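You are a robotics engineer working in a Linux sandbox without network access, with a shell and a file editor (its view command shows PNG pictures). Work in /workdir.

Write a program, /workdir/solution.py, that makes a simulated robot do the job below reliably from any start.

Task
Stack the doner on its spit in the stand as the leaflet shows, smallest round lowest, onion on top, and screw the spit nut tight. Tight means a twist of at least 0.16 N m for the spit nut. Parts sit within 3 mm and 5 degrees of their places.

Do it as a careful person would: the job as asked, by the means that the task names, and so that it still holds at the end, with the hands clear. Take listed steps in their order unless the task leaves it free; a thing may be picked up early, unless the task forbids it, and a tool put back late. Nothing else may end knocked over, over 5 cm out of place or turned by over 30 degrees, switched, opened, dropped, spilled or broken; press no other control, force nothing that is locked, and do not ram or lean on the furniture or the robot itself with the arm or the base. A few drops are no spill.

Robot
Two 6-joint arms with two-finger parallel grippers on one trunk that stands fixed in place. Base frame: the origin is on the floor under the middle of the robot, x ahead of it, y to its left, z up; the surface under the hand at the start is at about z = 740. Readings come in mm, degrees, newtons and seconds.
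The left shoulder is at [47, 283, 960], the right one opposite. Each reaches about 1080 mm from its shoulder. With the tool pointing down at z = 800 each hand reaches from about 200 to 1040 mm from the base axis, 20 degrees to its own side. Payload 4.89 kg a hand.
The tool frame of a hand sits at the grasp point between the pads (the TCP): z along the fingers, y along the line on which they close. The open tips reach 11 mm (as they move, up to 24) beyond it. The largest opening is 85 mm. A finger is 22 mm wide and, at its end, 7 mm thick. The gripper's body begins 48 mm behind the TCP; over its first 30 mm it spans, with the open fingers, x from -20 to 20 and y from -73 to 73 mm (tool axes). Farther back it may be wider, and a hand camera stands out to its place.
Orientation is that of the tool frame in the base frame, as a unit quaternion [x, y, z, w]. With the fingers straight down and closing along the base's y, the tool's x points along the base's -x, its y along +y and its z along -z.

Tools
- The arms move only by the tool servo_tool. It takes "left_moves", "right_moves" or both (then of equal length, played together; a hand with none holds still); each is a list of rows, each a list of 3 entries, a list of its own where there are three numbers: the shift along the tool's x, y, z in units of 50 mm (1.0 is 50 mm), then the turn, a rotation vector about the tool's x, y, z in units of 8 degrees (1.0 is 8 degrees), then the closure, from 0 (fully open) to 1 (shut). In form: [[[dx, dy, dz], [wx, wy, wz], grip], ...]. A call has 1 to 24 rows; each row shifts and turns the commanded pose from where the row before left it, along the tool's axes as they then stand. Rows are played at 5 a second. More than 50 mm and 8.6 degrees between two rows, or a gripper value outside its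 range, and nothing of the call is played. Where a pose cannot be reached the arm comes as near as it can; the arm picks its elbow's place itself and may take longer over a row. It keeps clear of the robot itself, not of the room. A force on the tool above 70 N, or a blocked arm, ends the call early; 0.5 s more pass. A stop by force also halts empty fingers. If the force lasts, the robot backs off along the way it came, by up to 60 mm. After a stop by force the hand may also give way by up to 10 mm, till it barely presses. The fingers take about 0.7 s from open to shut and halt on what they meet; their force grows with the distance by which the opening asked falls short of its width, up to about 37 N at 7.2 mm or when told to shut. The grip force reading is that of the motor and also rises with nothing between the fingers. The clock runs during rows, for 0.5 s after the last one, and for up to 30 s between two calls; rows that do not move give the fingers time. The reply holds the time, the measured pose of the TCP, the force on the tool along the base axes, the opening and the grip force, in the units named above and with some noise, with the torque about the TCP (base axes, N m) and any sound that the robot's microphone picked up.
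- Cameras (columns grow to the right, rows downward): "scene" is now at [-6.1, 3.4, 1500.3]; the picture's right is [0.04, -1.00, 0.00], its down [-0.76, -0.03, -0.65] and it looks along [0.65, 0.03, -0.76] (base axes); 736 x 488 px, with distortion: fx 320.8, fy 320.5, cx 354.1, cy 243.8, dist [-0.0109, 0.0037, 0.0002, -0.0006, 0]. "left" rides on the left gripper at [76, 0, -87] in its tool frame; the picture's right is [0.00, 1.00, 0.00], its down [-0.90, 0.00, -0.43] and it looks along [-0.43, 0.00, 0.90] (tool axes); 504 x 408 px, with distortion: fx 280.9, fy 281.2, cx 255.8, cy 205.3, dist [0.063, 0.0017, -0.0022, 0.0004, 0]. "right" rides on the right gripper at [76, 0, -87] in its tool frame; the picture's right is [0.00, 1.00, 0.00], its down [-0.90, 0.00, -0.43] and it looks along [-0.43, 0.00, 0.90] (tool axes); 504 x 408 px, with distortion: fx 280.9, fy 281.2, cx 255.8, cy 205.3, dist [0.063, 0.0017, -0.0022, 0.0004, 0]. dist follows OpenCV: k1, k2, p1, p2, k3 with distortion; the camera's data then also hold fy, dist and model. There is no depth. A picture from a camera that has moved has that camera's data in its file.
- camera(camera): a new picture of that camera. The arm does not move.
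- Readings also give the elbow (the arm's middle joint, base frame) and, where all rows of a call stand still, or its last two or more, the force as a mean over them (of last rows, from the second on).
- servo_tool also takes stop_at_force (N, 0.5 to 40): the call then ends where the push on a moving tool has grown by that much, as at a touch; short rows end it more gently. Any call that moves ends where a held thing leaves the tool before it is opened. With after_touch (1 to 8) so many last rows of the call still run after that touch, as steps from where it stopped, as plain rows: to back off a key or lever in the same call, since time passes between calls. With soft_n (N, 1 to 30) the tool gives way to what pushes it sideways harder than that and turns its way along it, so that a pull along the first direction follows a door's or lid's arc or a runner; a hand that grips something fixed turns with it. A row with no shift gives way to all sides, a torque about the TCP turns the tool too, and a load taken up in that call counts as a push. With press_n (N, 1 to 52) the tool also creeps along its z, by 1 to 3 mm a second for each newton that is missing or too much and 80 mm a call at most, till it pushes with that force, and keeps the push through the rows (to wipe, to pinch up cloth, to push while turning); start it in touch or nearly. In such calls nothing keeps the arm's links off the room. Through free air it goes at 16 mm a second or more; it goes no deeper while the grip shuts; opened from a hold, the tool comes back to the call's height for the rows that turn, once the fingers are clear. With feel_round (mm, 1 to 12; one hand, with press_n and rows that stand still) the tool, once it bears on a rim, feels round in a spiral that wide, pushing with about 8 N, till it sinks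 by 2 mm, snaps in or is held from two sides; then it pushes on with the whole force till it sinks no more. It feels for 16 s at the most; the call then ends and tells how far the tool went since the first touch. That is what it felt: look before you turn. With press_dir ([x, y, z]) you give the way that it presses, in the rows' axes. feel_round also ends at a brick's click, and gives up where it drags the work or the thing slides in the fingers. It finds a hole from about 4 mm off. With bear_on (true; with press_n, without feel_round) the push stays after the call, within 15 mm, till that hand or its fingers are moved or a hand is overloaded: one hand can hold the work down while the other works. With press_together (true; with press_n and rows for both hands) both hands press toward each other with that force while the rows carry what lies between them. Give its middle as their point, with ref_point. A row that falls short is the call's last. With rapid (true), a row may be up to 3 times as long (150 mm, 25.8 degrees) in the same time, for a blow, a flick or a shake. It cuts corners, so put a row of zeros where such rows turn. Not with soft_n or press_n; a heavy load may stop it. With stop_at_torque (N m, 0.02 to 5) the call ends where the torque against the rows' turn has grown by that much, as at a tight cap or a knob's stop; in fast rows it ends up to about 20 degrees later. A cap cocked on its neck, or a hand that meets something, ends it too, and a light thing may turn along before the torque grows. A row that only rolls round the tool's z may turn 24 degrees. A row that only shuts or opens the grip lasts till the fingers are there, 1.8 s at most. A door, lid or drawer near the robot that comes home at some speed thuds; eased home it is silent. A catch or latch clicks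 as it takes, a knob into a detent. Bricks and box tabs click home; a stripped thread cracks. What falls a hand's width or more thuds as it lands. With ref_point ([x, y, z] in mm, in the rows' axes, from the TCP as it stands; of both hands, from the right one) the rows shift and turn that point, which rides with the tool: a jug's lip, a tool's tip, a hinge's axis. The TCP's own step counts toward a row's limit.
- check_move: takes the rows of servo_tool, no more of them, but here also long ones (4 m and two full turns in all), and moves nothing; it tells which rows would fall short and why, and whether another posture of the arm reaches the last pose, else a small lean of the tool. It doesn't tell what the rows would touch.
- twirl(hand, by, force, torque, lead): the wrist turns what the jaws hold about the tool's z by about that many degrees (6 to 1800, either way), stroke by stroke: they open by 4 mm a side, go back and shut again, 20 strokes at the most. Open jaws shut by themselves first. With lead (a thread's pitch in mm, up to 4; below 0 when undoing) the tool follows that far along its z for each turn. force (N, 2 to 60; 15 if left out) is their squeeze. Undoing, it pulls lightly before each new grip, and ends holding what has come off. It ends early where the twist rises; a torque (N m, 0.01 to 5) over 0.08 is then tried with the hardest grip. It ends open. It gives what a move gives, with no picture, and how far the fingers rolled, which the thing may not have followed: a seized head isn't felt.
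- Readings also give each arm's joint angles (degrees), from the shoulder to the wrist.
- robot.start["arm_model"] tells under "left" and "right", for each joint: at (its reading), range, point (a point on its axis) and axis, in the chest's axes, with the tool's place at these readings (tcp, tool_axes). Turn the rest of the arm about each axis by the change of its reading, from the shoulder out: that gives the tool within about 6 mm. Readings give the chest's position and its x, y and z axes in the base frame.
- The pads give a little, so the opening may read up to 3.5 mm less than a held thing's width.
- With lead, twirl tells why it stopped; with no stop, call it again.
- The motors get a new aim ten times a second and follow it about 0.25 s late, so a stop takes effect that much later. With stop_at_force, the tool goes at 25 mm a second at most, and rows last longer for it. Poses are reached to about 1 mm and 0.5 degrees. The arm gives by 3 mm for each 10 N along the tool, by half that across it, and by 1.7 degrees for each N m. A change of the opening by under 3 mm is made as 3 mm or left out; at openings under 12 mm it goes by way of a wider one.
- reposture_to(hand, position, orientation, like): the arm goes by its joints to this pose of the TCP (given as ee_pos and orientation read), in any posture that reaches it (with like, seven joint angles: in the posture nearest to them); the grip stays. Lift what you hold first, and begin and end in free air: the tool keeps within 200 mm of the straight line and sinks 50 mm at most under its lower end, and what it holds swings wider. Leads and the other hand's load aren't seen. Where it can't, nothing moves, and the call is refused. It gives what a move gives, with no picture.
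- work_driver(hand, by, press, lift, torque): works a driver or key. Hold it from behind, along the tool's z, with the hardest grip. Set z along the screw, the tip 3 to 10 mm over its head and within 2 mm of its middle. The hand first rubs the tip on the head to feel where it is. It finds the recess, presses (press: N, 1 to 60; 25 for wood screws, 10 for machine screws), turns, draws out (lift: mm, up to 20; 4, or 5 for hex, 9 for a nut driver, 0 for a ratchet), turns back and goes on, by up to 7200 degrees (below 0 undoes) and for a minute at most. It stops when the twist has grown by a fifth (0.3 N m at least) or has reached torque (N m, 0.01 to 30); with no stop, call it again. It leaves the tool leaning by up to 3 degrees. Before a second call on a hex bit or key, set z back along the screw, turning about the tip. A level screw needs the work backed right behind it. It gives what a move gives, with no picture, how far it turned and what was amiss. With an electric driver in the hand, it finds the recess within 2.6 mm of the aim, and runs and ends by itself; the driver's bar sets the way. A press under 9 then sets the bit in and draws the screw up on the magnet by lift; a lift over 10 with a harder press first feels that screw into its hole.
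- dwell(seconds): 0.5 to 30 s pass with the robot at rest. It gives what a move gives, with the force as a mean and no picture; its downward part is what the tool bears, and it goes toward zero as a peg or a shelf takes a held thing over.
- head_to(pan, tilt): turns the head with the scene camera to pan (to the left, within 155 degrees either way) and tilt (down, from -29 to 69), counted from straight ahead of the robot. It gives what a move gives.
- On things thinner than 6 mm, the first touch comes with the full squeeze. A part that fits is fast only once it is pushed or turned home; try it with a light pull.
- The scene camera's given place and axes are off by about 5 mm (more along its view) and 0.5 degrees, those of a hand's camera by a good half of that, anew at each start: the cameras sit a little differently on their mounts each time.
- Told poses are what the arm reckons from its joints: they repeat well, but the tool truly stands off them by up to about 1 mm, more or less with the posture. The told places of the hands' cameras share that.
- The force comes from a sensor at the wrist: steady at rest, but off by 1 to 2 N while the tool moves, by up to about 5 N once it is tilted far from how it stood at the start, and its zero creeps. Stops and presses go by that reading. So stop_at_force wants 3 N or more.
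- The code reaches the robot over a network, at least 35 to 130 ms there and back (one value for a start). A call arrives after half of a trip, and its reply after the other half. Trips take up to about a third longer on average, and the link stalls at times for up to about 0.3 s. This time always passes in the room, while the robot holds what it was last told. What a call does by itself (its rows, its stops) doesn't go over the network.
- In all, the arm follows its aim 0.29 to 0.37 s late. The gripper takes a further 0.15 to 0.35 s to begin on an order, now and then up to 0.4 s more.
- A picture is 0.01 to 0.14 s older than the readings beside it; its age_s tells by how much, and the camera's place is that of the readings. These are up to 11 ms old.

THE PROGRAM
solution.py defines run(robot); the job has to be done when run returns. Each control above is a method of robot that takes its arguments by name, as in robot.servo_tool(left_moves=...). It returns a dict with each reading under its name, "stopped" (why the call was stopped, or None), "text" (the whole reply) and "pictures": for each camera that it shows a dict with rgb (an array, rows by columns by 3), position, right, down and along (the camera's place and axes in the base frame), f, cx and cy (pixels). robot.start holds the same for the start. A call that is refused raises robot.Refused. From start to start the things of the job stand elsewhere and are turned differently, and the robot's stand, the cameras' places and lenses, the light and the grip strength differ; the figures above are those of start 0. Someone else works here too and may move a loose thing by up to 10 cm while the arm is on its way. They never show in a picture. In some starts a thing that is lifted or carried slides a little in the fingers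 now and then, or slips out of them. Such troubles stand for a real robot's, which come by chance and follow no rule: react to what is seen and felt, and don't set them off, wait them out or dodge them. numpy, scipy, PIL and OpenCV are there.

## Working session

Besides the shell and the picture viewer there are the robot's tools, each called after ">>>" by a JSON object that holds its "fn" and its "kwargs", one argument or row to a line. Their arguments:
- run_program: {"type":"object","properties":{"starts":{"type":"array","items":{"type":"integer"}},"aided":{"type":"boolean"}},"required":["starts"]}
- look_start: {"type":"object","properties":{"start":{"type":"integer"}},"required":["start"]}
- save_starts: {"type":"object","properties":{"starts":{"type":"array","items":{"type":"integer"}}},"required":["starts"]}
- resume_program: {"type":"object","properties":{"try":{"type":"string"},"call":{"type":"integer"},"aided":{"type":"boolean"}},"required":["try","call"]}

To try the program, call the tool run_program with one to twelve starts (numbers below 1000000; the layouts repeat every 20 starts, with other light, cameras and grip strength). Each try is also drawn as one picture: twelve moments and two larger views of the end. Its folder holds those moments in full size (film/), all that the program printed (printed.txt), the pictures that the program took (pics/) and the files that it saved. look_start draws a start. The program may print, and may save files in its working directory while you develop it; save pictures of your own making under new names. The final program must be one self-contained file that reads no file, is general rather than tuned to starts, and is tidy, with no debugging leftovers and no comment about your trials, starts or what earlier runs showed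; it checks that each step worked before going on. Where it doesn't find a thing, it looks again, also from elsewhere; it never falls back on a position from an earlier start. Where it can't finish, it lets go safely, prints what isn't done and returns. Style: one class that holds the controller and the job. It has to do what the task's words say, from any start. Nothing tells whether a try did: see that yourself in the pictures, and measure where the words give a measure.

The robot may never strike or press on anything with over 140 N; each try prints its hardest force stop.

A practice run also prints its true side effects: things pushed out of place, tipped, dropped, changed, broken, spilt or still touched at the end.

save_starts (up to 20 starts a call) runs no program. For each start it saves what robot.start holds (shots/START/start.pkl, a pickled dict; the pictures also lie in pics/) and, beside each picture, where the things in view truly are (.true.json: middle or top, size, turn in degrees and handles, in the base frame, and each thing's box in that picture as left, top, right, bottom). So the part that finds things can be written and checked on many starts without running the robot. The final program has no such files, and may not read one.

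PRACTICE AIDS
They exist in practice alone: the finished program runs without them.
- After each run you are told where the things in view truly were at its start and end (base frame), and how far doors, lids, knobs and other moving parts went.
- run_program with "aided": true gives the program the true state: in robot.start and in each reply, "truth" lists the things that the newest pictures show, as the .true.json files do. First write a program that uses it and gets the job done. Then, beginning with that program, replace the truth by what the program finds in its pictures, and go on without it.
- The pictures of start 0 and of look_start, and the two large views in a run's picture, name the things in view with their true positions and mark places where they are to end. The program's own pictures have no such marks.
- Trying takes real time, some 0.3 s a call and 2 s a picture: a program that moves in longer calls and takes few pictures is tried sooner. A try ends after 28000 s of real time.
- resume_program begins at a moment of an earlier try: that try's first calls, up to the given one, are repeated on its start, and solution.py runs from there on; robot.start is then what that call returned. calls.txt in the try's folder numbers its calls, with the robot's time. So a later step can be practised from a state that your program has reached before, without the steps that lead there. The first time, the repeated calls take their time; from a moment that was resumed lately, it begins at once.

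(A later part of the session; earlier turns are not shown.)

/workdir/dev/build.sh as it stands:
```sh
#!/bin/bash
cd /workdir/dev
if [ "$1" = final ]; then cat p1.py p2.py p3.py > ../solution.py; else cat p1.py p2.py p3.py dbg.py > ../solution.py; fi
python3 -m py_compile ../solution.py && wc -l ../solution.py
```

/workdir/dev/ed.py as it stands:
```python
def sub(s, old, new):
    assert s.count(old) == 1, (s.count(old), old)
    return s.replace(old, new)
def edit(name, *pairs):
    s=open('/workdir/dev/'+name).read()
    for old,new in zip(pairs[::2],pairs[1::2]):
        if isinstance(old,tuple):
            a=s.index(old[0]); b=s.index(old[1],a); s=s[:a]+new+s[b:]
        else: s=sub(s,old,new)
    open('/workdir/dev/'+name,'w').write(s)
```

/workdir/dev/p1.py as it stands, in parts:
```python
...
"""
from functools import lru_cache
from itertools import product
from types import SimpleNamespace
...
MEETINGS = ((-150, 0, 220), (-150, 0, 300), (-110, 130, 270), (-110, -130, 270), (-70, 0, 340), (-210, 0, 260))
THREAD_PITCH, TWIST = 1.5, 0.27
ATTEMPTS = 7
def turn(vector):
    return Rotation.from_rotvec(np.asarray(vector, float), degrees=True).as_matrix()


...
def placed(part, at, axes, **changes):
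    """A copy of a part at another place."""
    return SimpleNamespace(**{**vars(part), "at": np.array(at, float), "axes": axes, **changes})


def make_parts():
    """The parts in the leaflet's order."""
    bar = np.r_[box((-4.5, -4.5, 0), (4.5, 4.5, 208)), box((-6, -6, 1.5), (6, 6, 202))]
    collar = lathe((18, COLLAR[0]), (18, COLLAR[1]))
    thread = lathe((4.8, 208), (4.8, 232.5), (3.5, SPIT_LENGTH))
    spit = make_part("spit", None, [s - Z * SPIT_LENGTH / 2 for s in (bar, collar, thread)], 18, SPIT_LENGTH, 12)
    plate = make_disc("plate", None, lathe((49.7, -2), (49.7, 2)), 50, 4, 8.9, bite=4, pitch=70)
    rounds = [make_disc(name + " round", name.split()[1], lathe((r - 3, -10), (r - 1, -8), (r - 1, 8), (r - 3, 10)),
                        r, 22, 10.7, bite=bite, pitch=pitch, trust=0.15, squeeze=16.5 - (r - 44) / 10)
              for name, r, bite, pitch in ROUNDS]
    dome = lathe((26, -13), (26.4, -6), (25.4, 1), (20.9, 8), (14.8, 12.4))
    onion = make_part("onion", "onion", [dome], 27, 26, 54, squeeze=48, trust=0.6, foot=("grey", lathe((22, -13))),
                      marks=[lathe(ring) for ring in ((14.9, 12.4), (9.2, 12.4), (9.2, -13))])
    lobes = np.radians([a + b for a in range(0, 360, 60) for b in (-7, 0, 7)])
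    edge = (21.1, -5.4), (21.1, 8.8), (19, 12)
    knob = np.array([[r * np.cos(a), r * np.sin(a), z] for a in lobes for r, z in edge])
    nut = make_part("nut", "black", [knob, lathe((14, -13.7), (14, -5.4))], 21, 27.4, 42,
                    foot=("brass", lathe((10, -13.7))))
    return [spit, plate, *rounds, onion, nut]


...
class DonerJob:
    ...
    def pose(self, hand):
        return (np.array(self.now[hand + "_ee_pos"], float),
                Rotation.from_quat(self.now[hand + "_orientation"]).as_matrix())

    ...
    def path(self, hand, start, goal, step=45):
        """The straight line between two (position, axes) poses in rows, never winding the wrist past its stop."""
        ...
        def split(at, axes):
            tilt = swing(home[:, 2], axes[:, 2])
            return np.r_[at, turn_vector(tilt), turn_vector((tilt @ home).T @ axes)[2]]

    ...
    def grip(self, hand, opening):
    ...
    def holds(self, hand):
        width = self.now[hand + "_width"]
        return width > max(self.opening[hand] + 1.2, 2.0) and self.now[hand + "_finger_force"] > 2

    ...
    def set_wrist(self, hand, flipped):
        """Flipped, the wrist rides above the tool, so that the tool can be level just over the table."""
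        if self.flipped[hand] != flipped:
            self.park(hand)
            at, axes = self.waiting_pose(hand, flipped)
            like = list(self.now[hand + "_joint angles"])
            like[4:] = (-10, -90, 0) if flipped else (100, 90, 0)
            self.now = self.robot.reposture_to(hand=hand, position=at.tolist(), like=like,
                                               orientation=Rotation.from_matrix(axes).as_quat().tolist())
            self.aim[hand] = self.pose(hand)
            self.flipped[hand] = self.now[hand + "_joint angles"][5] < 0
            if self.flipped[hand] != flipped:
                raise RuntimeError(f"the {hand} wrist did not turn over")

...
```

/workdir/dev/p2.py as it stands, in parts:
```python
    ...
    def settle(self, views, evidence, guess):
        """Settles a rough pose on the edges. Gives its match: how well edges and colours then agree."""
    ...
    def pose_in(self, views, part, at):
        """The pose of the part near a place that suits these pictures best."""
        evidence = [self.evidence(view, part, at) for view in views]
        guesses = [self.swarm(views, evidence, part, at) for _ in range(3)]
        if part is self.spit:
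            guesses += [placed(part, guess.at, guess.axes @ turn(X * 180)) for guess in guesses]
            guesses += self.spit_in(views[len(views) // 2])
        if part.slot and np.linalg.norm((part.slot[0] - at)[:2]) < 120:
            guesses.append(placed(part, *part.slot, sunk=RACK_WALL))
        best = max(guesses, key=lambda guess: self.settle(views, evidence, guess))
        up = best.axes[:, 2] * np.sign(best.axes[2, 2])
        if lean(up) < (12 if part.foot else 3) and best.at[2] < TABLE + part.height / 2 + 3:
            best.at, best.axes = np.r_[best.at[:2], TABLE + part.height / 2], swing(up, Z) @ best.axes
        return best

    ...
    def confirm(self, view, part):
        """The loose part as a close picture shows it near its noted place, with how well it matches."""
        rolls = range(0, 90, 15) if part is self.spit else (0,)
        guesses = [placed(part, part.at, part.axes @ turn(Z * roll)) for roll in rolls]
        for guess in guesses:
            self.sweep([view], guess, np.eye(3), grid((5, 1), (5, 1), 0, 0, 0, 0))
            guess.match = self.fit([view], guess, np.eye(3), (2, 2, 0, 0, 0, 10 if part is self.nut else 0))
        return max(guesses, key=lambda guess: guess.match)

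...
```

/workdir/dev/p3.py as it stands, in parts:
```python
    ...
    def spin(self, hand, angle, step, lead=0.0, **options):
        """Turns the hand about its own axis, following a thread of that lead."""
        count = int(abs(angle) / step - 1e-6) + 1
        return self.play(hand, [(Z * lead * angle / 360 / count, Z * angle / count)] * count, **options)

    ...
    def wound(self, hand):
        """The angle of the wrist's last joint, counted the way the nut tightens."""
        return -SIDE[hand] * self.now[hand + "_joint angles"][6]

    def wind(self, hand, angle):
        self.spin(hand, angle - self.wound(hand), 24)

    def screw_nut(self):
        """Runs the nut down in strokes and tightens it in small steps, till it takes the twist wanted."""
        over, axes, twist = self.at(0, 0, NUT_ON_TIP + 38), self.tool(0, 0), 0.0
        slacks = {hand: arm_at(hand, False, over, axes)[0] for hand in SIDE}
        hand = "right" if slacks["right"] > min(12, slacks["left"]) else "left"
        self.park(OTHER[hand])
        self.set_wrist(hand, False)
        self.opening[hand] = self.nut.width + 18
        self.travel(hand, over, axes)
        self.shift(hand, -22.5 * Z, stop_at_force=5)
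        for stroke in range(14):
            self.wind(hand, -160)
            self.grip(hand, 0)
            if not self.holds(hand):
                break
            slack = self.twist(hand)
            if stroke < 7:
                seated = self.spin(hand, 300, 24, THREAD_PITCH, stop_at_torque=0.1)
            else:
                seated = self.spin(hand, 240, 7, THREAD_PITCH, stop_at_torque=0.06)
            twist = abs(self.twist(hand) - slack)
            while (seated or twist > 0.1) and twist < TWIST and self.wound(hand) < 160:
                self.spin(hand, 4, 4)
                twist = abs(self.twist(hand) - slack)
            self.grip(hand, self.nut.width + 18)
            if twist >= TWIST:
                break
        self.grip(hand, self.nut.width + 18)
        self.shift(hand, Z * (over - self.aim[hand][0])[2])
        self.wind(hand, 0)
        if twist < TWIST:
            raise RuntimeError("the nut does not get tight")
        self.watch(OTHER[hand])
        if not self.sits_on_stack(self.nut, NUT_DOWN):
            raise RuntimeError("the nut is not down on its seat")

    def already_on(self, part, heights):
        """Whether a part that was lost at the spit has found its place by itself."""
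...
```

```bash
cd /workdir/dev; python3 - <<'E'
import re,glob,numpy as np
z=[]
for f in glob.glob('/workdir/runs/02[14]_*/printed.txt'):
    v=[(float(a),float(b)) for a,b in re.findall(r'\]    twist (\S+) \[.*?\] (\S+)',open(f,errors='ignore').read())]
    s=[a for a,b in v if b<-155]; print(f.split('/')[-2],len(s),np.round(np.mean(s),3),np.round(np.std(s),3),[(a,int(b)) for a,b in v if b>-155])
E
python3 - <<'E'
import sys; sys.path.insert(0,'/workdir/dev')
from ed import *
edit('p2.py',"""        best = max(guesses, key=lambda guess: self.settle(views, evidence, guess))
""","""        best = max(guesses, key=lambda guess: self.settle(views, evidence, guess))
        if part is self.spit:
            best = max(rolled(best), key=lambda guess: self.settle(views, evidence, guess))
""",
"""        rolls = range(0, 90, 15) if part is self.spit else (0,)
        guesses = [placed(part, part.at, part.axes @ turn(Z * roll)) for roll in rolls]
""","""        guesses = rolled(part) if part is self.spit else [placed(part, part.at, part.axes)]
""")
edit('p1.py',"""def make_parts():
""",'''def rolled(spit):
    """Copies of the spit, its square bar turned about its length by various angles."""
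    return [placed(spit, spit.at, spit.axes @ turn(Z * roll)) for roll in range(0, 90, 15)]


def make_parts():
''',
("            self.now = self.robot.reposture_to(hand=hand","            self.aim[hand] = self.pose(hand)\n            self.flipped"),
"""            orientation = Rotation.from_matrix(axes).as_quat().tolist()
            for position in at + np.outer((0, 25, 50, 75), X + Z):
                with suppress(self.robot.Refused):
                    self.now = self.robot.reposture_to(hand=hand, position=position.tolist(),
                                                       orientation=orientation, like=like)
                    break
""",
"from functools import lru_cache\n","from contextlib import suppress\nfrom functools import lru_cache\n")
E
```

```text
021_start37 8 0.002 0.007 [(0.0, 139), (0.01, 140), (-0.01, 140), (-0.01, 139), (0.0, 140), (0.02, 140), (-0.02, 139), (-0.05, -121), (0.0, -117), (0.1, -114), (0.16, -110), (0.24, -106), (0.28, -102)]
024_start24 8 -0.026 0.017 [(-0.01, 140), (-0.02, 140), (-0.04, 139), (-0.03, 140), (-0.03, 140), (-0.01, 140), (-0.03, 139), (-0.04, -118), (0.01, -114), (0.08, -110), (0.14, -106), (0.17, -102), (0.2, -98), (0.25, -95), (0.25, -90), (1.08, -88)]
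024_start22 8 -0.004 0.011 [(0.01, 140), (0.01, 140), (0.01, 140), (-0.01, 140), (0.0, 140), (0.01, 140), (-0.03, 140), (-0.03, -123), (0.02, -119), (0.08, -115), (0.16, -111), (0.22, -107), (0.27, -103)]
024_start29 8 0.036 0.01 [(0.02, 139), (0.04, 139), (0.04, 140), (0.03, 139), (0.04, 140), (0.01, 139), (0.04, 139), (0.0, -125), (0.04, -121), (0.14, -117), (0.17, -114), (0.25, -110), (0.32, -106)]
021_start27 8 0.014 0.007 [(0.01, 140), (0.02, 140), (0.01, 139), (0.02, 140), (0.03, 140), (0.03, 139), (0.01, 140), (-0.02, -122), (0.02, -118), (0.13, -114), (0.16, -110), (0.25, -106), (0.3, -102)]
024_start20 8 0.006 0.007 [(0.01, 140), (0.02, 139), (0.02, 140), (0.01, 140), (0.02, 140), (0.02, 140), (0.03, 140), (-0.02, -121), (0.03, -117), (0.16, -113), (0.19, -109), (0.24, -105), (0.28, -101)]
021_start28 8 0.016 0.009 [(0.03, 140), (0.02, 140), (0.02, 139), (0.01, 140), (0.03, 140), (0.03, 139), (0.02, 140), (0.01, -124), (0.09, -120), (0.1, -116), (0.18, -112), (0.25, -108), (0.26, -104), (0.32, -100)]
024_start34 8 0.012 0.004 [(0.0, 139), (-0.01, 140), (0.0, 140), (0.0, 139), (-0.01, 140), (0.0, 140), (-0.01, 140), (-0.02, -121), (0.05, -117), (0.14, -113), (0.18, -109), (0.19, -105), (0.28, -101)]
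024_start38 8 -0.014 0.013 [(-0.04, 140), (-0.01, 139), (-0.03, 140), (-0.01, 140), (-0.02, 140), (-0.02, 140), (-0.01, 140), (-0.01, -119), (0.06, -116), (0.09, -112), (0.17, -108), (0.19, -104), (0.25, -100), (0.27, -96), (0.26, -92), (0.15, -88), (0.57, -85)]
021_start31 8 -0.004 0.011 [(-0.01, 140), (0.01, 140), (0.0, 140), (0.0, 139), (0.0, 140), (0.0, 139), (0.0, 139), (-0.04, -118), (0.03, -114), (0.15, -111), (0.23, -107), (0.27, -103)]
```

```bash
cd /workdir/dev; python3 - <<'E'
from ed import *
edit('p1.py',"THREAD_PITCH, TWIST = 1.5, 0.27","THREAD_PITCH, TWIST = 1.5, 0.2")
edit('p3.py',
("            twist = abs(self.twist(hand) - slack)\n            while","            self.grip(hand, self.nut.width + 18)\n            if twist"),
"""            if seated or abs(self.twist(hand) - zero) > 0.1:
                twist = self.tighten(hand, zero)
""",
"""            self.wind(hand, -160)
            self.grip(hand, 0)
            if not self.holds(hand):
                break
            slack = self.twist(hand)
""","""            self.wind(hand, -160)
            zero = self.twist(hand)
            self.grip(hand, 0)
            if not self.holds(hand):
                break
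""",
'''    def screw_nut(self):
        """Runs the nut down in strokes and tightens it in small steps, till it takes the twist wanted."""
''','''    def tighten(self, hand, zero):
        """Turns the seated nut on in small steps. Gives the twist that it took in both of the last two."""
        twists = [0.0, abs(self.twist(hand) - zero)]
        while min(twists[-2:]) < TWIST and self.wound(hand) < 160:
            self.spin(hand, 3, 3)
            twists.append(abs(self.twist(hand) - zero))
        return min(twists[-2:])

    def screw_nut(self):
        """Runs the nut down in strokes, slowly toward the thread's end, till it takes the twist wanted."""
''')
E
./build.sh final; awk 'length>120' ../solution.py; python3 -m pyflakes ../solution.py 2>&1 | head
```

```text
1463 ../solution.py
python3.13: No module named pyflakes
```

>>> {"fn": "run_program", "kwargs": {
  "starts": [100,101,102,103,104,105,106,107,108,109]
}}

```text
start 100: the program ran to its end; ended at 823 s after 424 calls; force stops 0; side effects: none; picture: runs/025_start100/film.png
truly, at the start (base frame, mm): doner spit middle [517.0, -25.0, 768.0], turned 86.0 degrees; spit plate middle [681.0, 157.0, 795.0], turned -4.0 degrees; small lamb round middle [689.0, 281.0, 789.0], turned -4.0 degrees; small chicken round middle [644.0, -350.0, 795.0], turned -4.0 degrees; medium lamb round middle [653.0, -226.0, 801.0], turned -4.0 degrees; medium chicken round middle [694.0, 342.0, 807.0], turned -4.0 degrees; large lamb round middle [685.0, 219.0, 813.0], turned -4.0 degrees; large chicken round middle [648.0, -288.0, 819.0], turned -4.0 degrees; cored onion half middle [494.0, -298.0, 753.0], turned 0.0 degrees; spit nut middle [683.0, -137.0, 754.0], turned -92.0 degrees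; leaflet middle [909.0, -159.0, 873.0], turned -82.0 degrees
truly, at the end (base frame, mm): spit plate middle [698.0, -29.0, 806.0], turned -106.0 degrees; small lamb round middle [698.0, -28.0, 819.0], turned -114.0 degrees; small chicken round middle [697.0, -28.0, 841.0], turned -36.0 degrees; medium lamb round middle [699.0, -29.0, 863.0], turned -26.0 degrees; medium chicken round middle [697.0, -29.0, 885.0], turned -88.0 degrees; large lamb round middle [696.0, -28.0, 907.0], turned -72.0 degrees; large chicken round middle [696.0, -29.0, 929.0], turned -12.0 degrees; cored onion half middle [698.0, -29.0, 953.0], turned -112.0 degrees; spit nut middle [697.0, -29.0, 982.0], turned -47.0 degrees
the small lamb round slipped out of the fingers
the doner is stacked and the nut is tight

start 101: the program ran to its end; ended at 364 s after 193 calls; force stops 0; side effects: dn round0 on the floor; picture: runs/025_start101/film.png
truly, at the start (base frame, mm): doner spit middle [578.0, -8.0, 768.0], turned 97.0 degrees; spit plate middle [704.0, 201.0, 795.0], turned 7.0 degrees; small lamb round middle [690.0, 324.0, 789.0], turned 7.0 degrees; small chicken round middle [764.0, -304.0, 795.0], turned 7.0 degrees; medium lamb round middle [749.0, -180.0, 801.0], turned 7.0 degrees; medium chicken round middle [683.0, 386.0, 807.0], turned 7.0 degrees; large lamb round middle [697.0, 263.0, 813.0], turned 7.0 degrees; large chicken round middle [756.0, -242.0, 819.0], turned 7.0 degrees; cored onion half middle [699.0, -384.0, 753.0], turned -84.0 degrees; spit nut middle [627.0, -271.0, 754.0], turned 100.0 degrees
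truly, at the end (base frame, mm): doner spit middle [755.0, 23.0, 865.0], turned 7.0 degrees; spit plate middle [755.0, 22.0, 806.0], turned -89.0 degrees; small chicken round middle [764.0, -304.0, 795.0], turned 7.0 degrees; medium lamb round middle [749.0, -180.0, 801.0], turned 7.0 degrees; medium chicken round middle [683.0, 386.0, 807.0], turned 7.0 degrees; large lamb round middle [697.0, 263.0, 813.0], turned 7.0 degrees; large chicken round middle [756.0, -242.0, 819.0], turned 7.0 degrees; cored onion half middle [699.0, -384.0, 753.0], turned -84.0 degrees; spit nut middle [627.0, -271.0, 754.0], turned 100.0 degrees
the small lamb round slipped out of the fingers
stopping: the small lamb round is nowhere in sight
not done: small lamb round, small chicken round, medium lamb round, medium chicken round, large lamb round, large chicken round, onion, nut

start 102: the program ran to its end; ended at 919 s after 459 calls; force stops 0; side effects: none; picture: runs/025_start102/film.png
truly, at the start (base frame, mm): doner spit middle [522.0, -100.0, 768.0], turned 96.0 degrees; spit plate middle [652.0, 107.0, 795.0], turned 6.0 degrees; small lamb round middle [639.0, 230.0, 789.0], turned 6.0 degrees; small chicken round middle [704.0, -398.0, 795.0], turned 6.0 degrees; medium lamb round middle [691.0, -275.0, 801.0], turned 6.0 degrees; medium chicken round middle [633.0, 292.0, 807.0], turned 6.0 degrees; large lamb round middle [645.0, 169.0, 813.0], turned 6.0 degrees; large chicken round middle [698.0, -337.0, 819.0], turned 6.0 degrees; cored onion half middle [691.0, -472.0, 753.0], turned 89.0 degrees; spit nut middle [563.0, -318.0, 754.0], turned 164.0 degrees
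truly, at the end (base frame, mm): spit plate middle [700.0, -74.0, 806.0], turned -113.0 degrees; small lamb round middle [700.0, -74.0, 819.0], turned -127.0 degrees; small chicken round middle [700.0, -74.0, 841.0], turned 120.0 degrees; medium lamb round middle [702.0, -72.0, 863.0], turned -40.0 degrees; medium chicken round middle [701.0, -74.0, 885.0], turned -88.0 degrees; large lamb round middle [699.0, -73.0, 907.0], turned -57.0 degrees; large chicken round middle [699.0, -73.0, 929.0], turned 0.0 degrees; cored onion half middle [700.0, -72.0, 953.0], turned -76.0 degrees; spit nut middle [700.0, -73.0, 982.0], turned -30.0 degrees
the small chicken round slipped out of the fingers
the doner is stacked and the nut is tight

start 103: the program ran to its end; ended at 732 s after 386 calls; force stops 0; side effects: none; picture: runs/025_start103/film.png
truly, at the start (base frame, mm): doner spit middle [498.0, -2.0, 768.0], turned 90.0 degrees; spit plate middle [647.0, 191.0, 795.0], turned 0.0 degrees; small lamb round middle [647.0, 315.0, 789.0], turned 0.0 degrees; small chicken round middle [649.0, -317.0, 795.0], turned 0.0 degrees; medium lamb round middle [648.0, -193.0, 801.0], turned 0.0 degrees; medium chicken round middle [647.0, 377.0, 807.0], turned 0.0 degrees; large lamb round middle [647.0, 253.0, 813.0], turned 0.0 degrees; large chicken round middle [649.0, -255.0, 819.0], turned 0.0 degrees; cored onion half middle [525.0, -369.0, 753.0], turned 94.0 degrees; spit nut middle [579.0, -134.0, 754.0], turned -151.0 degrees
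truly, at the end (base frame, mm): spit plate middle [678.0, 7.0, 806.0], turned -99.0 degrees; small lamb round middle [680.0, 7.0, 819.0], turned -107.0 degrees; small chicken round middle [679.0, 7.0, 841.0], turned -27.0 degrees; medium lamb round middle [679.0, 7.0, 863.0], turned -31.0 degrees; medium chicken round middle [679.0, 8.0, 885.0], turned -80.0 degrees; large lamb round middle [680.0, 7.0, 907.0], turned -68.0 degrees; large chicken round middle [678.0, 9.0, 929.0], turned -9.0 degrees; cored onion half middle [678.0, 9.0, 953.0], turned -151.0 degrees; spit nut middle [678.0, 7.0, 982.0], turned 27.0 degrees
the doner is stacked and the nut is tight

start 104: the program ran to its end; ended at 764 s after 387 calls; force stops 0; side effects: none; picture: runs/025_start104/film.png
truly, at the start (base frame, mm): doner spit middle [510.0, -27.0, 768.0], turned 84.0 degrees; spit plate middle [680.0, 149.0, 795.0], turned -6.0 degrees; small lamb round middle [694.0, 272.0, 789.0], turned -6.0 degrees; small chicken round middle [625.0, -356.0, 795.0], turned -6.0 degrees; medium lamb round middle [639.0, -233.0, 801.0], turned -6.0 degrees; medium chicken round middle [700.0, 334.0, 807.0], turned -6.0 degrees; large lamb round middle [687.0, 210.0, 813.0], turned -6.0 degrees; large chicken round middle [632.0, -295.0, 819.0], turned -6.0 degrees; cored onion half middle [613.0, -165.0, 753.0], turned -159.0 degrees; spit nut middle [495.0, -260.0, 754.0], turned 120.0 degrees
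truly, at the end (base frame, mm): spit plate middle [690.0, -38.0, 806.0], turned -105.0 degrees; small lamb round middle [690.0, -39.0, 819.0], turned -113.0 degrees; small chicken round middle [690.0, -39.0, 841.0], turned -35.0 degrees; medium lamb round middle [690.0, -39.0, 863.0], turned -37.0 degrees; medium chicken round middle [690.0, -38.0, 885.0], turned -88.0 degrees; large lamb round middle [689.0, -37.0, 907.0], turned -74.0 degrees; large chicken round middle [689.0, -37.0, 929.0], turned -14.0 degrees; cored onion half middle [690.0, -38.0, 953.0], turned -122.0 degrees; spit nut middle [690.0, -37.0, 982.0], turned -40.0 degrees
the doner is stacked and the nut is tight

start 105: the program ran to its end; ended at 768 s after 388 calls; force stops 0; side effects: none; picture: runs/025_start105/film.png
truly, at the start (base frame, mm): doner spit middle [587.0, -7.0, 768.0], turned 90.0 degrees; spit plate middle [736.0, 186.0, 795.0], turned 0.0 degrees; small lamb round middle [736.0, 310.0, 789.0], turned 0.0 degrees; small chicken round middle [739.0, -322.0, 795.0], turned 0.0 degrees; medium lamb round middle [738.0, -198.0, 801.0], turned 0.0 degrees; medium chicken round middle [735.0, 372.0, 807.0], turned 0.0 degrees; large lamb round middle [736.0, 248.0, 813.0], turned 0.0 degrees; large chicken round middle [738.0, -260.0, 819.0], turned 0.0 degrees; cored onion half middle [688.0, -402.0, 753.0], turned 71.0 degrees; spit nut middle [895.0, -343.0, 754.0], turned -98.0 degrees
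truly, at the end (base frame, mm): spit plate middle [766.0, 2.0, 806.0], turned -100.0 degrees; small lamb round middle [768.0, 3.0, 819.0], turned -105.0 degrees; small chicken round middle [767.0, 1.0, 841.0], turned -27.0 degrees; medium lamb round middle [766.0, 2.0, 863.0], turned -30.0 degrees; medium chicken round middle [766.0, 2.0, 885.0], turned -78.0 degrees; large lamb round middle [765.0, 3.0, 907.0], turned -64.0 degrees; large chicken round middle [766.0, 2.0, 929.0], turned -12.0 degrees; cored onion half middle [768.0, 3.0, 953.0], turned -113.0 degrees; spit nut middle [767.0, 3.0, 982.0], turned 29.0 degrees
the doner is stacked and the nut is tight

start 106: the program ran to its end; ended at 718 s after 388 calls; force stops 0; side effects: none; picture: runs/025_start106/film.png
truly, at the start (base frame, mm): doner spit middle [511.0, -68.0, 768.0], turned 83.0 degrees; spit plate middle [682.0, 107.0, 795.0], turned -7.0 degrees; small lamb round middle [696.0, 230.0, 789.0], turned -7.0 degrees; small chicken round middle [624.0, -398.0, 795.0], turned -7.0 degrees; medium lamb round middle [638.0, -275.0, 801.0], turned -7.0 degrees; medium chicken round middle [703.0, 292.0, 807.0], turned -7.0 degrees; large lamb round middle [689.0, 168.0, 813.0], turned -7.0 degrees; large chicken round middle [631.0, -336.0, 819.0], turned -7.0 degrees; cored onion half middle [761.0, -216.0, 753.0], turned 137.0 degrees; spit nut middle [512.0, -388.0, 754.0], turned -134.0 degrees
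truly, at the end (base frame, mm): spit plate middle [691.0, -80.0, 806.0], turned -118.0 degrees; small lamb round middle [691.0, -81.0, 819.0], turned -130.0 degrees; small chicken round middle [690.0, -81.0, 841.0], turned -51.0 degrees; medium lamb round middle [691.0, -80.0, 863.0], turned -50.0 degrees; medium chicken round middle [691.0, -80.0, 885.0], turned -90.0 degrees; large lamb round middle [689.0, -79.0, 907.0], turned -71.0 degrees; large chicken round middle [689.0, -79.0, 929.0], turned -14.0 degrees; cored onion half middle [691.0, -81.0, 953.0], turned -101.0 degrees; spit nut middle [691.0, -79.0, 982.0], turned 20.0 degrees
the doner is stacked and the nut is tight

start 107: the program ran to its end; ended at 803 s after 408 calls; force stops 0; side effects: none; picture: runs/025_start107/film.png
truly, at the start (base frame, mm): doner spit middle [583.0, 55.0, 768.0], turned 93.0 degrees; spit plate middle [723.0, 255.0, 795.0], turned 3.0 degrees; small lamb round middle [717.0, 379.0, 789.0], turned 3.0 degrees; small chicken round middle [749.0, -252.0, 795.0], turned 3.0 degrees; medium lamb round middle [743.0, -128.0, 801.0], turned 3.0 degrees; medium chicken round middle [714.0, 441.0, 807.0], turned 3.0 degrees; large lamb round middle [720.0, 317.0, 813.0], turned 3.0 degrees; large chicken round middle [746.0, -190.0, 819.0], turned 3.0 degrees; cored onion half middle [548.0, -116.0, 753.0], turned -168.0 degrees; spit nut middle [764.0, -321.0, 754.0], turned -87.0 degrees
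truly, at the end (base frame, mm): spit plate middle [763.0, 73.0, 806.0], turned -112.0 degrees; small lamb round middle [762.0, 73.0, 819.0], turned -124.0 degrees; small chicken round middle [762.0, 72.0, 841.0], turned -83.0 degrees; medium lamb round middle [762.0, 73.0, 863.0], turned -37.0 degrees; medium chicken round middle [763.0, 73.0, 885.0], turned -76.0 degrees; large lamb round middle [762.0, 74.0, 907.0], turned -66.0 degrees; large chicken round middle [761.0, 73.0, 929.0], turned -4.0 degrees; cored onion half middle [763.0, 73.0, 953.0], turned 168.0 degrees; spit nut middle [762.0, 73.0, 982.0], turned 166.0 degrees
the nut is not where it was
the doner is stacked and the nut is tight

start 108: the program ran to its end; ended at 730 s after 389 calls; force stops 0; side effects: none; picture: runs/025_start108/film.png
truly, at the start (base frame, mm): doner spit middle [458.0, -23.0, 768.0], turned 91.0 degrees; spit plate middle [605.0, 171.0, 795.0], turned 1.0 degrees; small lamb round middle [604.0, 295.0, 789.0], turned 1.0 degrees; small chicken round middle [611.0, -337.0, 795.0], turned 1.0 degrees; medium lamb round middle [610.0, -213.0, 801.0], turned 1.0 degrees; medium chicken round middle [603.0, 357.0, 807.0], turned 1.0 degrees; large lamb round middle [605.0, 233.0, 813.0], turned 1.0 degrees; large chicken round middle [611.0, -275.0, 819.0], turned 1.0 degrees; cored onion half middle [780.0, -37.0, 753.0], turned -129.0 degrees; spit nut middle [452.0, -186.0, 754.0], turned -93.0 degrees
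truly, at the end (base frame, mm): spit plate middle [637.0, -12.0, 806.0], turned -94.0 degrees; small lamb round middle [638.0, -12.0, 819.0], turned -104.0 degrees; small chicken round middle [637.0, -12.0, 841.0], turned -65.0 degrees; medium lamb round middle [636.0, -13.0, 863.0], turned -30.0 degrees; medium chicken round middle [637.0, -12.0, 885.0], turned -78.0 degrees; large lamb round middle [636.0, -12.0, 907.0], turned -65.0 degrees; large chicken round middle [637.0, -12.0, 929.0], turned -6.0 degrees; cored onion half middle [638.0, -13.0, 953.0], turned 2.0 degrees; spit nut middle [638.0, -12.0, 982.0], turned 85.0 degrees
the doner is stacked and the nut is tight

start 109: the program ran to its end; ended at 754 s after 391 calls; force stops 0; side effects: none; picture: runs/025_start109/film.png
truly, at the start (base frame, mm): doner spit middle [575.0, 63.0, 768.0], turned 95.0 degrees; spit plate middle [709.0, 267.0, 795.0], turned 5.0 degrees; small lamb round middle [699.0, 391.0, 789.0], turned 5.0 degrees; small chicken round middle [750.0, -239.0, 795.0], turned 5.0 degrees; medium lamb round middle [740.0, -115.0, 801.0], turned 5.0 degrees; medium chicken round middle [694.0, 453.0, 807.0], turned 5.0 degrees; large lamb round middle [704.0, 329.0, 813.0], turned 5.0 degrees; large chicken round middle [745.0, -177.0, 819.0], turned 5.0 degrees; cored onion half middle [678.0, -38.0, 753.0], turned 21.0 degrees; spit nut middle [647.0, -280.0, 754.0], turned 159.0 degrees
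truly, at the end (base frame, mm): spit plate middle [753.0, 86.0, 806.0], turned -108.0 degrees; small lamb round middle [753.0, 87.0, 819.0], turned -118.0 degrees; small chicken round middle [754.0, 86.0, 841.0], turned -83.0 degrees; medium lamb round middle [754.0, 86.0, 863.0], turned -45.0 degrees; medium chicken round middle [754.0, 86.0, 885.0], turned -85.0 degrees; large lamb round middle [755.0, 86.0, 907.0], turned -60.0 degrees; large chicken round middle [755.0, 85.0, 929.0], turned -3.0 degrees; cored onion half middle [754.0, 86.0, 953.0], turned 15.0 degrees; spit nut middle [754.0, 86.0, 982.0], turned -29.0 degrees
the doner is stacked and the nut is tight
```

```bash
cd /workdir; ls runs/025_start101 runs/025_start101/film; ls runs/025_start101/pics | grep png | sed -n 28,50p | tr '\n' ' '; sed -n 96,125p runs/025_start101/calls.txt | tr '\n' ';'; python3 -c "
import cv2
im=cv2.imread('runs/025_start101/film.png'); print(im.shape); s=1300/im.shape[1]; cv2.imwrite('v/a.png',cv2.resize(im,None,fx=s,fy=s,interpolation=cv2.INTER_AREA))
im=cv2.imread('runs/025_start107/film.png'); cv2.imwrite('v/b.png',cv2.resize(im,None,fx=s,fy=s,interpolation=cv2.INTER_AREA))"
```

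```text
runs/025_start101:
calls.txt
film
film.png
pics
printed.txt
solution.py

runs/025_start101/film:
00_0s.png
01_19s.png
02_37s.png
03_57s.png
04_73s.png
05_115s.png
06_140s.png
07_182s.png
08_215s.png
09_266s.png
10_297s.png
11_364s.png
072_right.png 085_left.png 086_right.png 092_left.png 093_right.png 103_left.png 113_left.png 114_right.png 122_left.png 123_right.png 128_left.png 140_scene.png 143_left.png 146_left.png 148_left.png 150_left.png 152_left.png 155_left.png 157_left.png 159_left.png 161_left.png 166_right.png 168_right.png 96 182.9 s servo_tool;97 184.2 s servo_tool;98 186.3 s servo_tool;99 187.4 s servo_tool;100 187.5 s camera;101 187.6 s camera;102 189.5 s servo_tool;103 193.2 s servo_tool;104 203.1 s servo_tool;105 203.1 s camera;106 204.1 s servo_tool;107 206.7 s servo_tool;108 208.0 s servo_tool;109 208.9 s servo_tool;110 210.4 s servo_tool;111 212.7 s servo_tool;112 215.4 s servo_tool;113 216.9 s servo_tool;114 219.4 s servo_tool;115 219.5 s camera;116 223.8 s reposture_to;117 229.5 s servo_tool;118 229.6 s camera;119 233.5 s servo_tool;120 233.6 s camera;121 237.3 s servo_tool;122 237.4 s camera;123 240.7 s servo_tool;124 240.8 s camera;125 244.7 s servo_tool;(1000, 1280, 3)
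```

View /workdir/v/a.png

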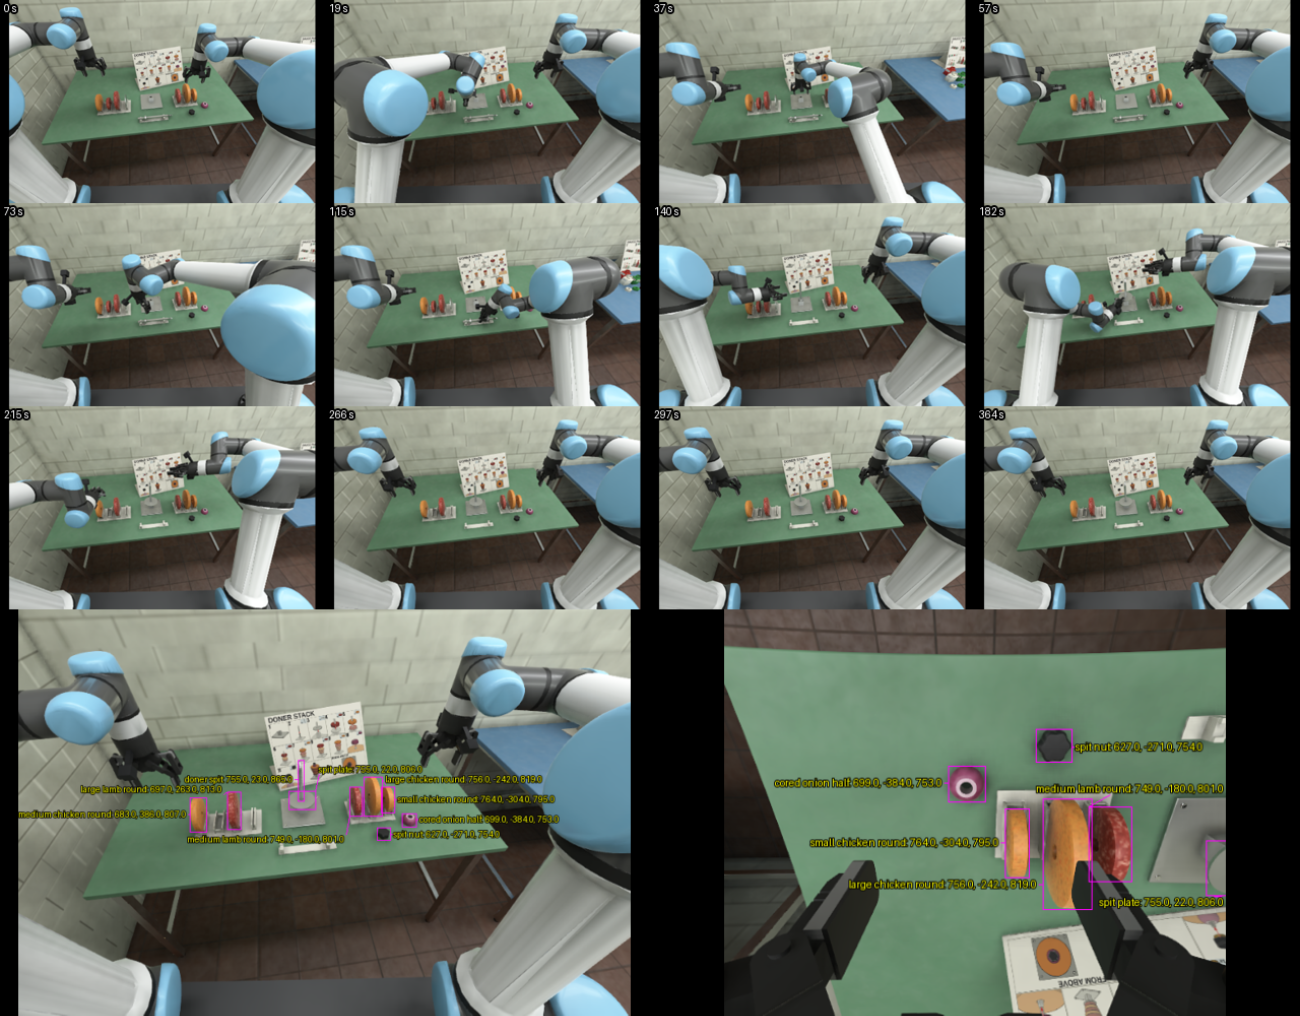

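View /workdir/v/b.png

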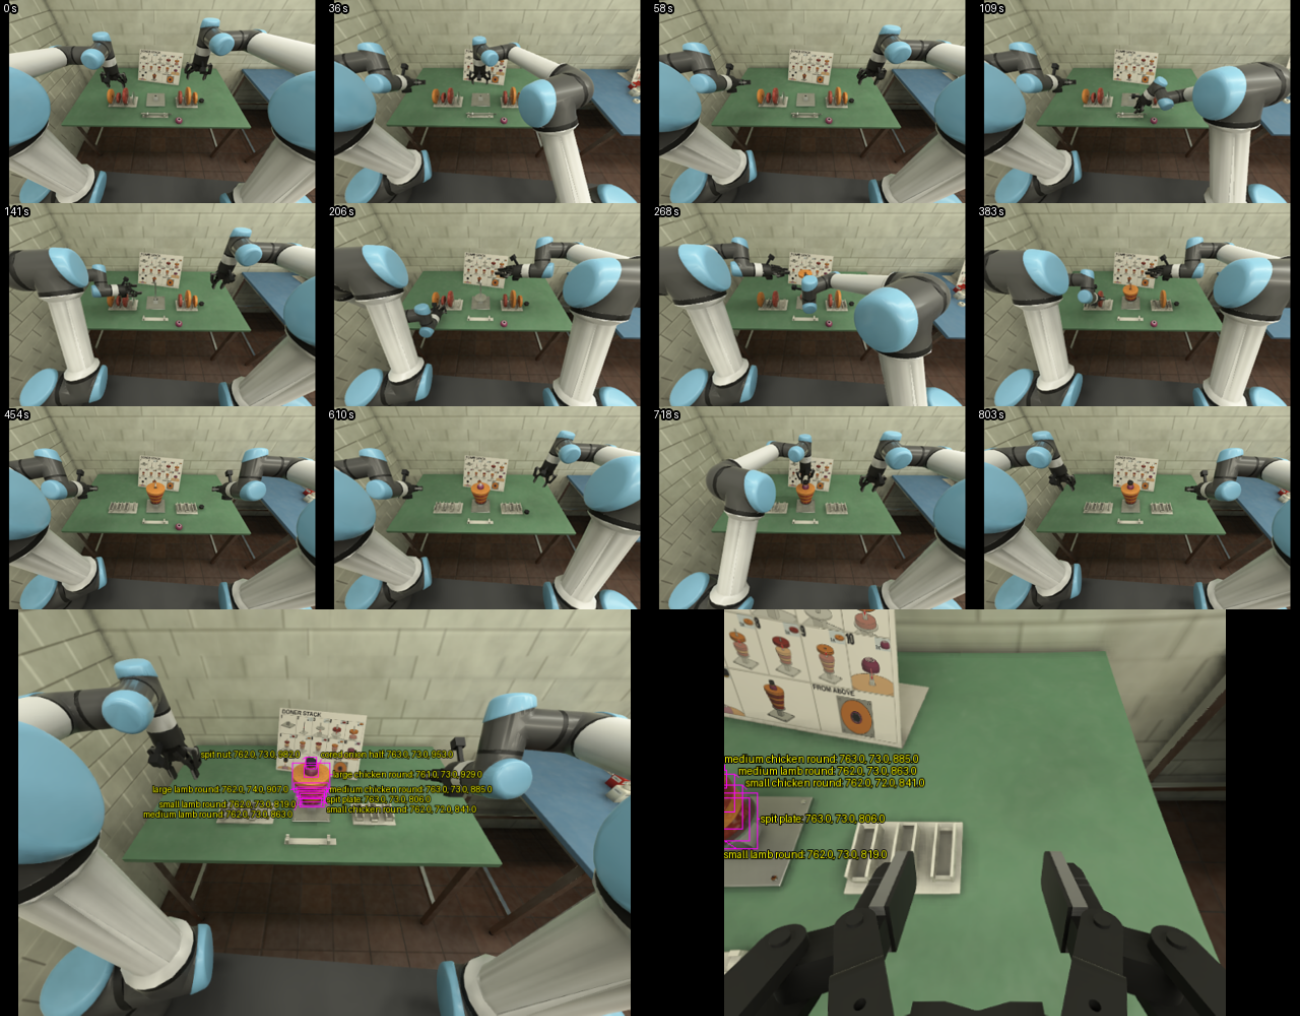

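```bash
cd /workdir; for f in runs/0*/printed.txt; do if ! grep -aq "DROP" $f && grep -aq "slipped" $f; then echo "== $f"; grep -a -m1 -B3 "slipped" $f | cut -c1-200; fi; done | tail -70
```

```text
== runs/012_start1/printed.txt
[ 298.2   377]    left shift [658.1, 258.0, 887.2] F [0.3, 0.8, -3.6] T [-0.1, 0.18, -0.13] w 20.3 27.7 
[ 300.2   380]    left install_disc [657.5, 258.0, 1039.7] F [0.1, 0.4, -4.3] T [-0.04, 0.09, -0.1] w 20.3 27.9 
[ 301.8   382]    left install_disc [640.3, 197.6, 1037.4] F [0.3, 1.2, -1.6] T [-0.12, -0.09, -0.22] w 0.0 19.8 stopped in row 6 (left hand): the held thing left the tool; the commanded pose is now t
the large lamb round slipped out of the fingers; trying again
== runs/012_start19/printed.txt
[ 290.8   355]    left take [592.0, 402.9, 834.3] F [0.1, -0.7, 0.4] T [-0.04, 0.12, 0.06] w 31.6 0.0 
[ 294.6   359]    left shift [591.6, 403.1, 869.4] F [0.7, -0.4, -3.1] T [-0.06, 0.19, 0.02] w 20.4 39.7 
[ 296.6   362]    left install_disc [591.1, 403.9, 1028.8] F [-0.1, -0.4, -0.5] T [-0.04, 0.01, 0.02] w 0.0 32.5 stopped in row 7 (left hand): the held thing left the tool; the commanded pose is now t
the medium chicken round slipped out of the fingers; trying again
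== runs/013_start20/printed.txt
[ 316.1   462]    left shift [647.3, 221.5, 887.8] F [3.0, -3.8, -3.4] T [0.39, 0.38, 0.35] w 20.5 33.4 
[ 318.2   467]    left install_disc [646.5, 221.4, 1039.4] F [2.7, -3.7, -0.4] T [0.37, 0.2, 0.36] w 12.4 0.1 stopped in row 7 (left hand): the held thing left the tool; the commanded pose is now the 
[ 318.2   467] SOUND xes: [[1.0, 0.0, 0.0], [0.0, 1.0, 0.0], [0.0, 0.0, 1.0]] head pan, tilt: [-3.2, 47.4] heard: thud stopped in row 7 (left hand): the held thing left the tool; the commanded pose is
the large lamb round slipped out of the fingers; trying again
== runs/013_start22/printed.txt
[ 451.6   754]  fit pick_loose nut [70] 0.95 [ 562.12 -318.07  753.7 ] by [ 1.11 -0.72  0.  ] axis [0. 0. 1.] err [-0.88 -0.07 -0.3 ] tilt 0
[ 455.6   759]    right take [562.0, -317.8, 769.2] F [0.2, 0.0, 0.3] T [0.0, 0.02, 0.02] w 58.0 0.0 
[ 460.4   766]    right shift [562.1, -317.7, 809.4] F [0.6, -0.1, 0.2] T [0.02, 0.08, 0.01] w 0.0 20.2 stopped in row 3 (right hand): the held thing left the tool; the commanded pose is now the measu
the nut slipped out of the fingers; trying again
== runs/013_start24/printed.txt
[ 280.6   398]    left take [652.9, 338.2, 833.6] F [-0.7, 1.1, -0.3] T [-0.09, -0.09, -0.16] w 31.6 0.1 
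[ 285.2   404]    left shift [652.4, 338.0, 869.3] F [-0.9, 0.8, -3.3] T [-0.07, -0.02, -0.12] w 20.3 24.1 
[ 286.8   406]    left install_disc [653.0, 338.3, 987.6] F [-0.8, 1.0, -0.7] T [-0.06, -0.17, -0.12] w 11.7 0.1 stopped in row 5 (left hand): the held thing left the tool; the commanded pose is now t
the medium chicken round slipped out of the fingers; trying again
== runs/013_start29/printed.txt
[ 281.6   389]    left take [647.5, 447.9, 834.1] F [-0.8, 0.2, -1.5] T [0.1, -0.29, 0.08] w 31.5 0.0 
[ 285.3   394]    left shift [647.8, 448.0, 869.0] F [-0.5, 0.5, -4.8] T [0.08, -0.23, 0.03] w 20.5 29.3 
[ 286.6   396]    left install_disc [647.6, 447.8, 956.6] F [-1.1, 0.4, -1.2] T [0.08, -0.26, 0.02] w 14.5 0.0 stopped in row 4 (left hand): the held thing left the tool; the commanded pose is now the
the medium chicken round slipped out of the fingers; trying again
== runs/013_start34/printed.txt
[ 267.9   387]    left shift [717.3, 162.3, 868.9] F [-1.1, -3.0, -3.3] T [0.18, -0.14, 0.29] w 20.7 16.3 
[ 269.9   391]    left install_disc [717.5, 162.2, 1040.7] F [-1.1, -2.8, -1.1] T [0.15, -0.31, 0.28] w 13.3 0.0 stopped in row 7 (left hand): the held thing left the tool; the commanded pose is now t
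[ 269.9   391] SOUND .0, 0.0, -0.0001], [0.0, 1.0, 0.0], [0.0001, 0.0, 1.0]] head pan, tilt: [-10.8, 44.1] heard: thud stopped in row 7 (left hand): the held thing left the tool; the commanded pose is
the medium chicken round slipped out of the fingers; trying again
== runs/024_start24/printed.txt
head pan, tilt: [0.1, 49.0]
heard: thud
stopped in row 7 (left hand): the held thing left the tool; the commanded pose is now the measured one
[ 256.2   278] TROUBLE RuntimeError the small lamb round slipped out of the fingers ['install', 'fetch', 'pick_from_slot', 'move']
== runs/024_start29/printed.txt
head pan, tilt: [8.7, 45.8]
heard: thud
stopped in row 7 (right hand): the held thing left the tool; the commanded pose is now the measured one
[ 304.9   384] TROUBLE RuntimeError the medium lamb round slipped out of the fingers ['install', 'fetch', 'pick_from_slot', 'move']
== runs/025_start100/printed.txt
the small lamb round slipped out of the fingers
== runs/025_start101/printed.txt
the small lamb round slipped out of the fingers
== runs/025_start102/printed.txt
the small chicken round slipped out of the fingers
```

```bash
cd /workdir; grep -ah -E " grasp (small|large)" runs/02[14]_*/printed.txt | cut -c15-140 | sort -k2,3 | head -44; grep -ah -A1 "TAKE.*small lamb" runs/02[14]_*/printed.txt | grep TOOK | cut -c15-
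```

```text
  grasp large chicken round [ 0.01  0.   61.52] -> [ 0.15 -0.45 63.16] turn [-0.05 -0.49 -0.09]
  grasp large chicken round [ 0.02  0.   62.05] -> [-2.65 -0.54 63.76] turn [-0.37  0.58 -0.2 ]
  grasp large chicken round [ 0.52 -0.   61.57] -> [-0.42 -0.03 62.32] turn [-0.65 -0.11  0.08]
  grasp large chicken round [ 0.56  0.   61.42] -> [ 0.52  0.05 61.43] turn [-0.2  -1.68 -0.05]
  grasp large chicken round [-0.   -0.   61.48] -> [-0.5  -0.33 63.14] turn [-0.36 -0.69 -0.04]
  grasp large chicken round [-0.14 -0.   61.59] -> [ 1.3  -0.34 65.16] turn [ 0.03 -0.04 -0.11]
  grasp large chicken round [-0.16 -0.   61.86] -> [-1.6  -0.04 62.48] turn [-0.94  1.37  0.02]
  grasp large chicken round [-0.22  0.   61.64] -> [-1.56 -0.11 62.65] turn [-0.87  0.37 -0.07]
  grasp large chicken round [-0.28 -0.   61.8 ] -> [-2.42 -0.74 63.97] turn [-0.2   0.01 -0.16]
  grasp large chicken round [-0.52 -0.   62.04] -> [-1.49 -0.28 62.45] turn [-0.55 -0.53 -0.15]
  grasp large lamb round [ 0.02  0.   55.15] -> [-2.43 -0.4  54.66] turn [0.15 4.43 0.06]
  grasp large lamb round [ 0.03  0.   56.42] -> [-1.37 -0.05 56.37] turn [0.54 0.55 0.09]
  grasp large lamb round [ 0.11 -0.   56.  ] -> [-0.34 -0.19 55.76] turn [-0.05  2.72 -0.02]
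  grasp large lamb round [ 0.12  0.   56.05] -> [-0.55 -0.13 55.67] turn [ 0.08  2.49 -0.04]
  grasp large lamb round [ 0.32  0.   56.43] -> [ 0.21 -0.3  57.09] turn [-0.16  1.99 -0.04]
  grasp large lamb round [ 0.37 -0.   55.85] -> [-0.11 -0.59 56.74] turn [ 0.02 -0.35 -0.  ]
  grasp large lamb round [ 0.59  0.   55.95] -> [ 0.2   0.11 55.32] turn [0.16 3.03 0.  ]
  grasp large lamb round [-0.28  0.   55.66] -> [-1.66  0.07 56.81] turn [0.61 0.01 0.06]
  grasp large lamb round [-0.48  0.   56.24] -> [-0.97 -0.1  56.52] turn [-0.07  0.49 -0.01]
  grasp large lamb round [-1.21 -0.   55.86] -> [-5.99 -0.09 59.15] turn [ 0.16  0.22 -0.02]
  grasp small chicken round [ 0.07 -0.   48.77] -> [-0.11 -0.3  49.43] turn [-0.26 -0.02 -0.08]
  grasp small chicken round [ 0.1  0.  48.7] -> [-0.03 -0.39 49.6 ] turn [-0.31  0.23 -0.09]
  grasp small chicken round [ 0.14  0.   49.08] -> [-0.82 -0.22 50.69] turn [-0.72  0.07 -0.07]
  grasp small chicken round [ 0.54 -0.   48.14] -> [-0.06 -0.4  49.36] turn [-0.5  -0.35 -0.05]
  grasp small chicken round [ 0.87 -0.   48.04] -> [-16.03   0.18  50.88] turn [-0.18  0.2  -0.04]
  grasp small chicken round [-0.02  0.   47.69] -> [ 0.3  -0.45 49.55] turn [-0.28 -0.14 -0.1 ]
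  grasp small chicken round [-0.06 -0.   47.94] -> [-0.13 -0.44 49.44] turn [-0.47  0.01 -0.08]
  grasp small chicken round [-0.17 -0.   48.  ] -> [-1.48 -0.33 50.01] turn [ 0.2  -0.   -0.04]
  grasp small chicken round [-0.29  0.   47.93] -> [-0.28  0.01 48.89] turn [-0.37 -0.23 -0.03]
  grasp small chicken round [-0.53  0.   48.24] -> [-5.55 -0.51 49.15] turn [-0.16 -0.38 -0.13]
  grasp small chicken round [-16.03   0.18  50.88] -> [-24.39  -0.15  56.68] turn [-0.05 -0.15 -0.08]
  grasp small lamb round [ 0.05 -0.   41.25] -> [-0.49 -0.38 42.64] turn [-0.29 -0.07 -0.08]
  grasp small lamb round [ 0.18 -0.   41.97] -> [-0.63  0.   42.93] turn [ 0.09 -0.25 -0.07]
  grasp small lamb round [ 0.41 -0.   41.96] -> [ 0.11 -0.09 43.08] turn [ 0.19  0.09 -0.01]
  grasp small lamb round [-0.02  0.   41.93] -> [-3.07 -0.24 44.09] turn [ 0.16 -0.05  0.01]
  grasp small lamb round [-0.13  0.   41.32] -> [ 1.21  0.16 40.19] turn [-0.02 -0.14 -0.02]
  grasp small lamb round [-0.21  0.   41.6 ] -> [ 1.88 -0.2  41.76] turn [-0.34  0.12 -0.03]
  grasp small lamb round [-0.35 -0.   41.46] -> [ 0.95 -0.18 41.11] turn [-0.34  2.11 -0.05]
  grasp small lamb round [-0.45  0.   41.79] -> [ 0.58 -0.14 41.22] turn [-0.15 -0.23 -0.05]
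  grasp small lamb round [-0.52  0.   41.02] -> [-0.34 -0.19 40.47] turn [-0.08  0.01  0.01]
  grasp small lamb round [-0.52 -0.   41.99] -> [ 0.28 -0.05 42.86] turn [-0.29 -0.16 -0.  ]
```

```bash
cd /workdir/dev; python3 - <<'E'
from ed import *
edit('p3.py',"""            raise RuntimeError("the nut is not down on its seat")
""","""            raise RuntimeError("the nut is not down on its seat")
        print(f"the nut took a twist of {twist:.2f} N m")
""")
E
./build.sh final; awk 'length>120' ../solution.py; grep -n -i -E "debug|pickle|open\(|truth|imwrite|TODO" ../solution.py; grep -n "#" ../solution.py; python3 - <<'E'
import re
s=open('/workdir/solution.py').read()
names=set(re.findall(r'def (\w+)',s))|set(re.findall(r'\b[A-Z][A-Z_]{2,}\b',s))
print([n for n in names if len(re.findall(r'\b'+n+r'\b',s))<2])
E
```

```text
1464 ../solution.py
29:TRAVEL = 300.0              # heights from here on count from the table
36:# Each round: its radius, how far in from the rim it is gripped, and the pitch of the fingers in the rack.
39:HUES = {"lamb": (-12, 17, 0.36), "chicken": (20, 44, 0.36),     # from, to, least saturation
41:# Points of the stand's frame at which one hand may pass a part to the other.
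242:    # ------------------------------------------------------------------ moving
387:    # ------------------------------------------------------------------ seeing
616:    # ------------------------------------------------------------------ finding things
959:    # ------------------------------------------------------------------ choosing poses
1107:    # ------------------------------------------------------------------ taking things
1229:    # ------------------------------------------------------------------ building
1406:    # ------------------------------------------------------------------ the job
['CC_STAT_AREA', 'INTER_LINEAR', '__init__', 'BORDER_REPLICATE', 'MORPH_DILATE']
```

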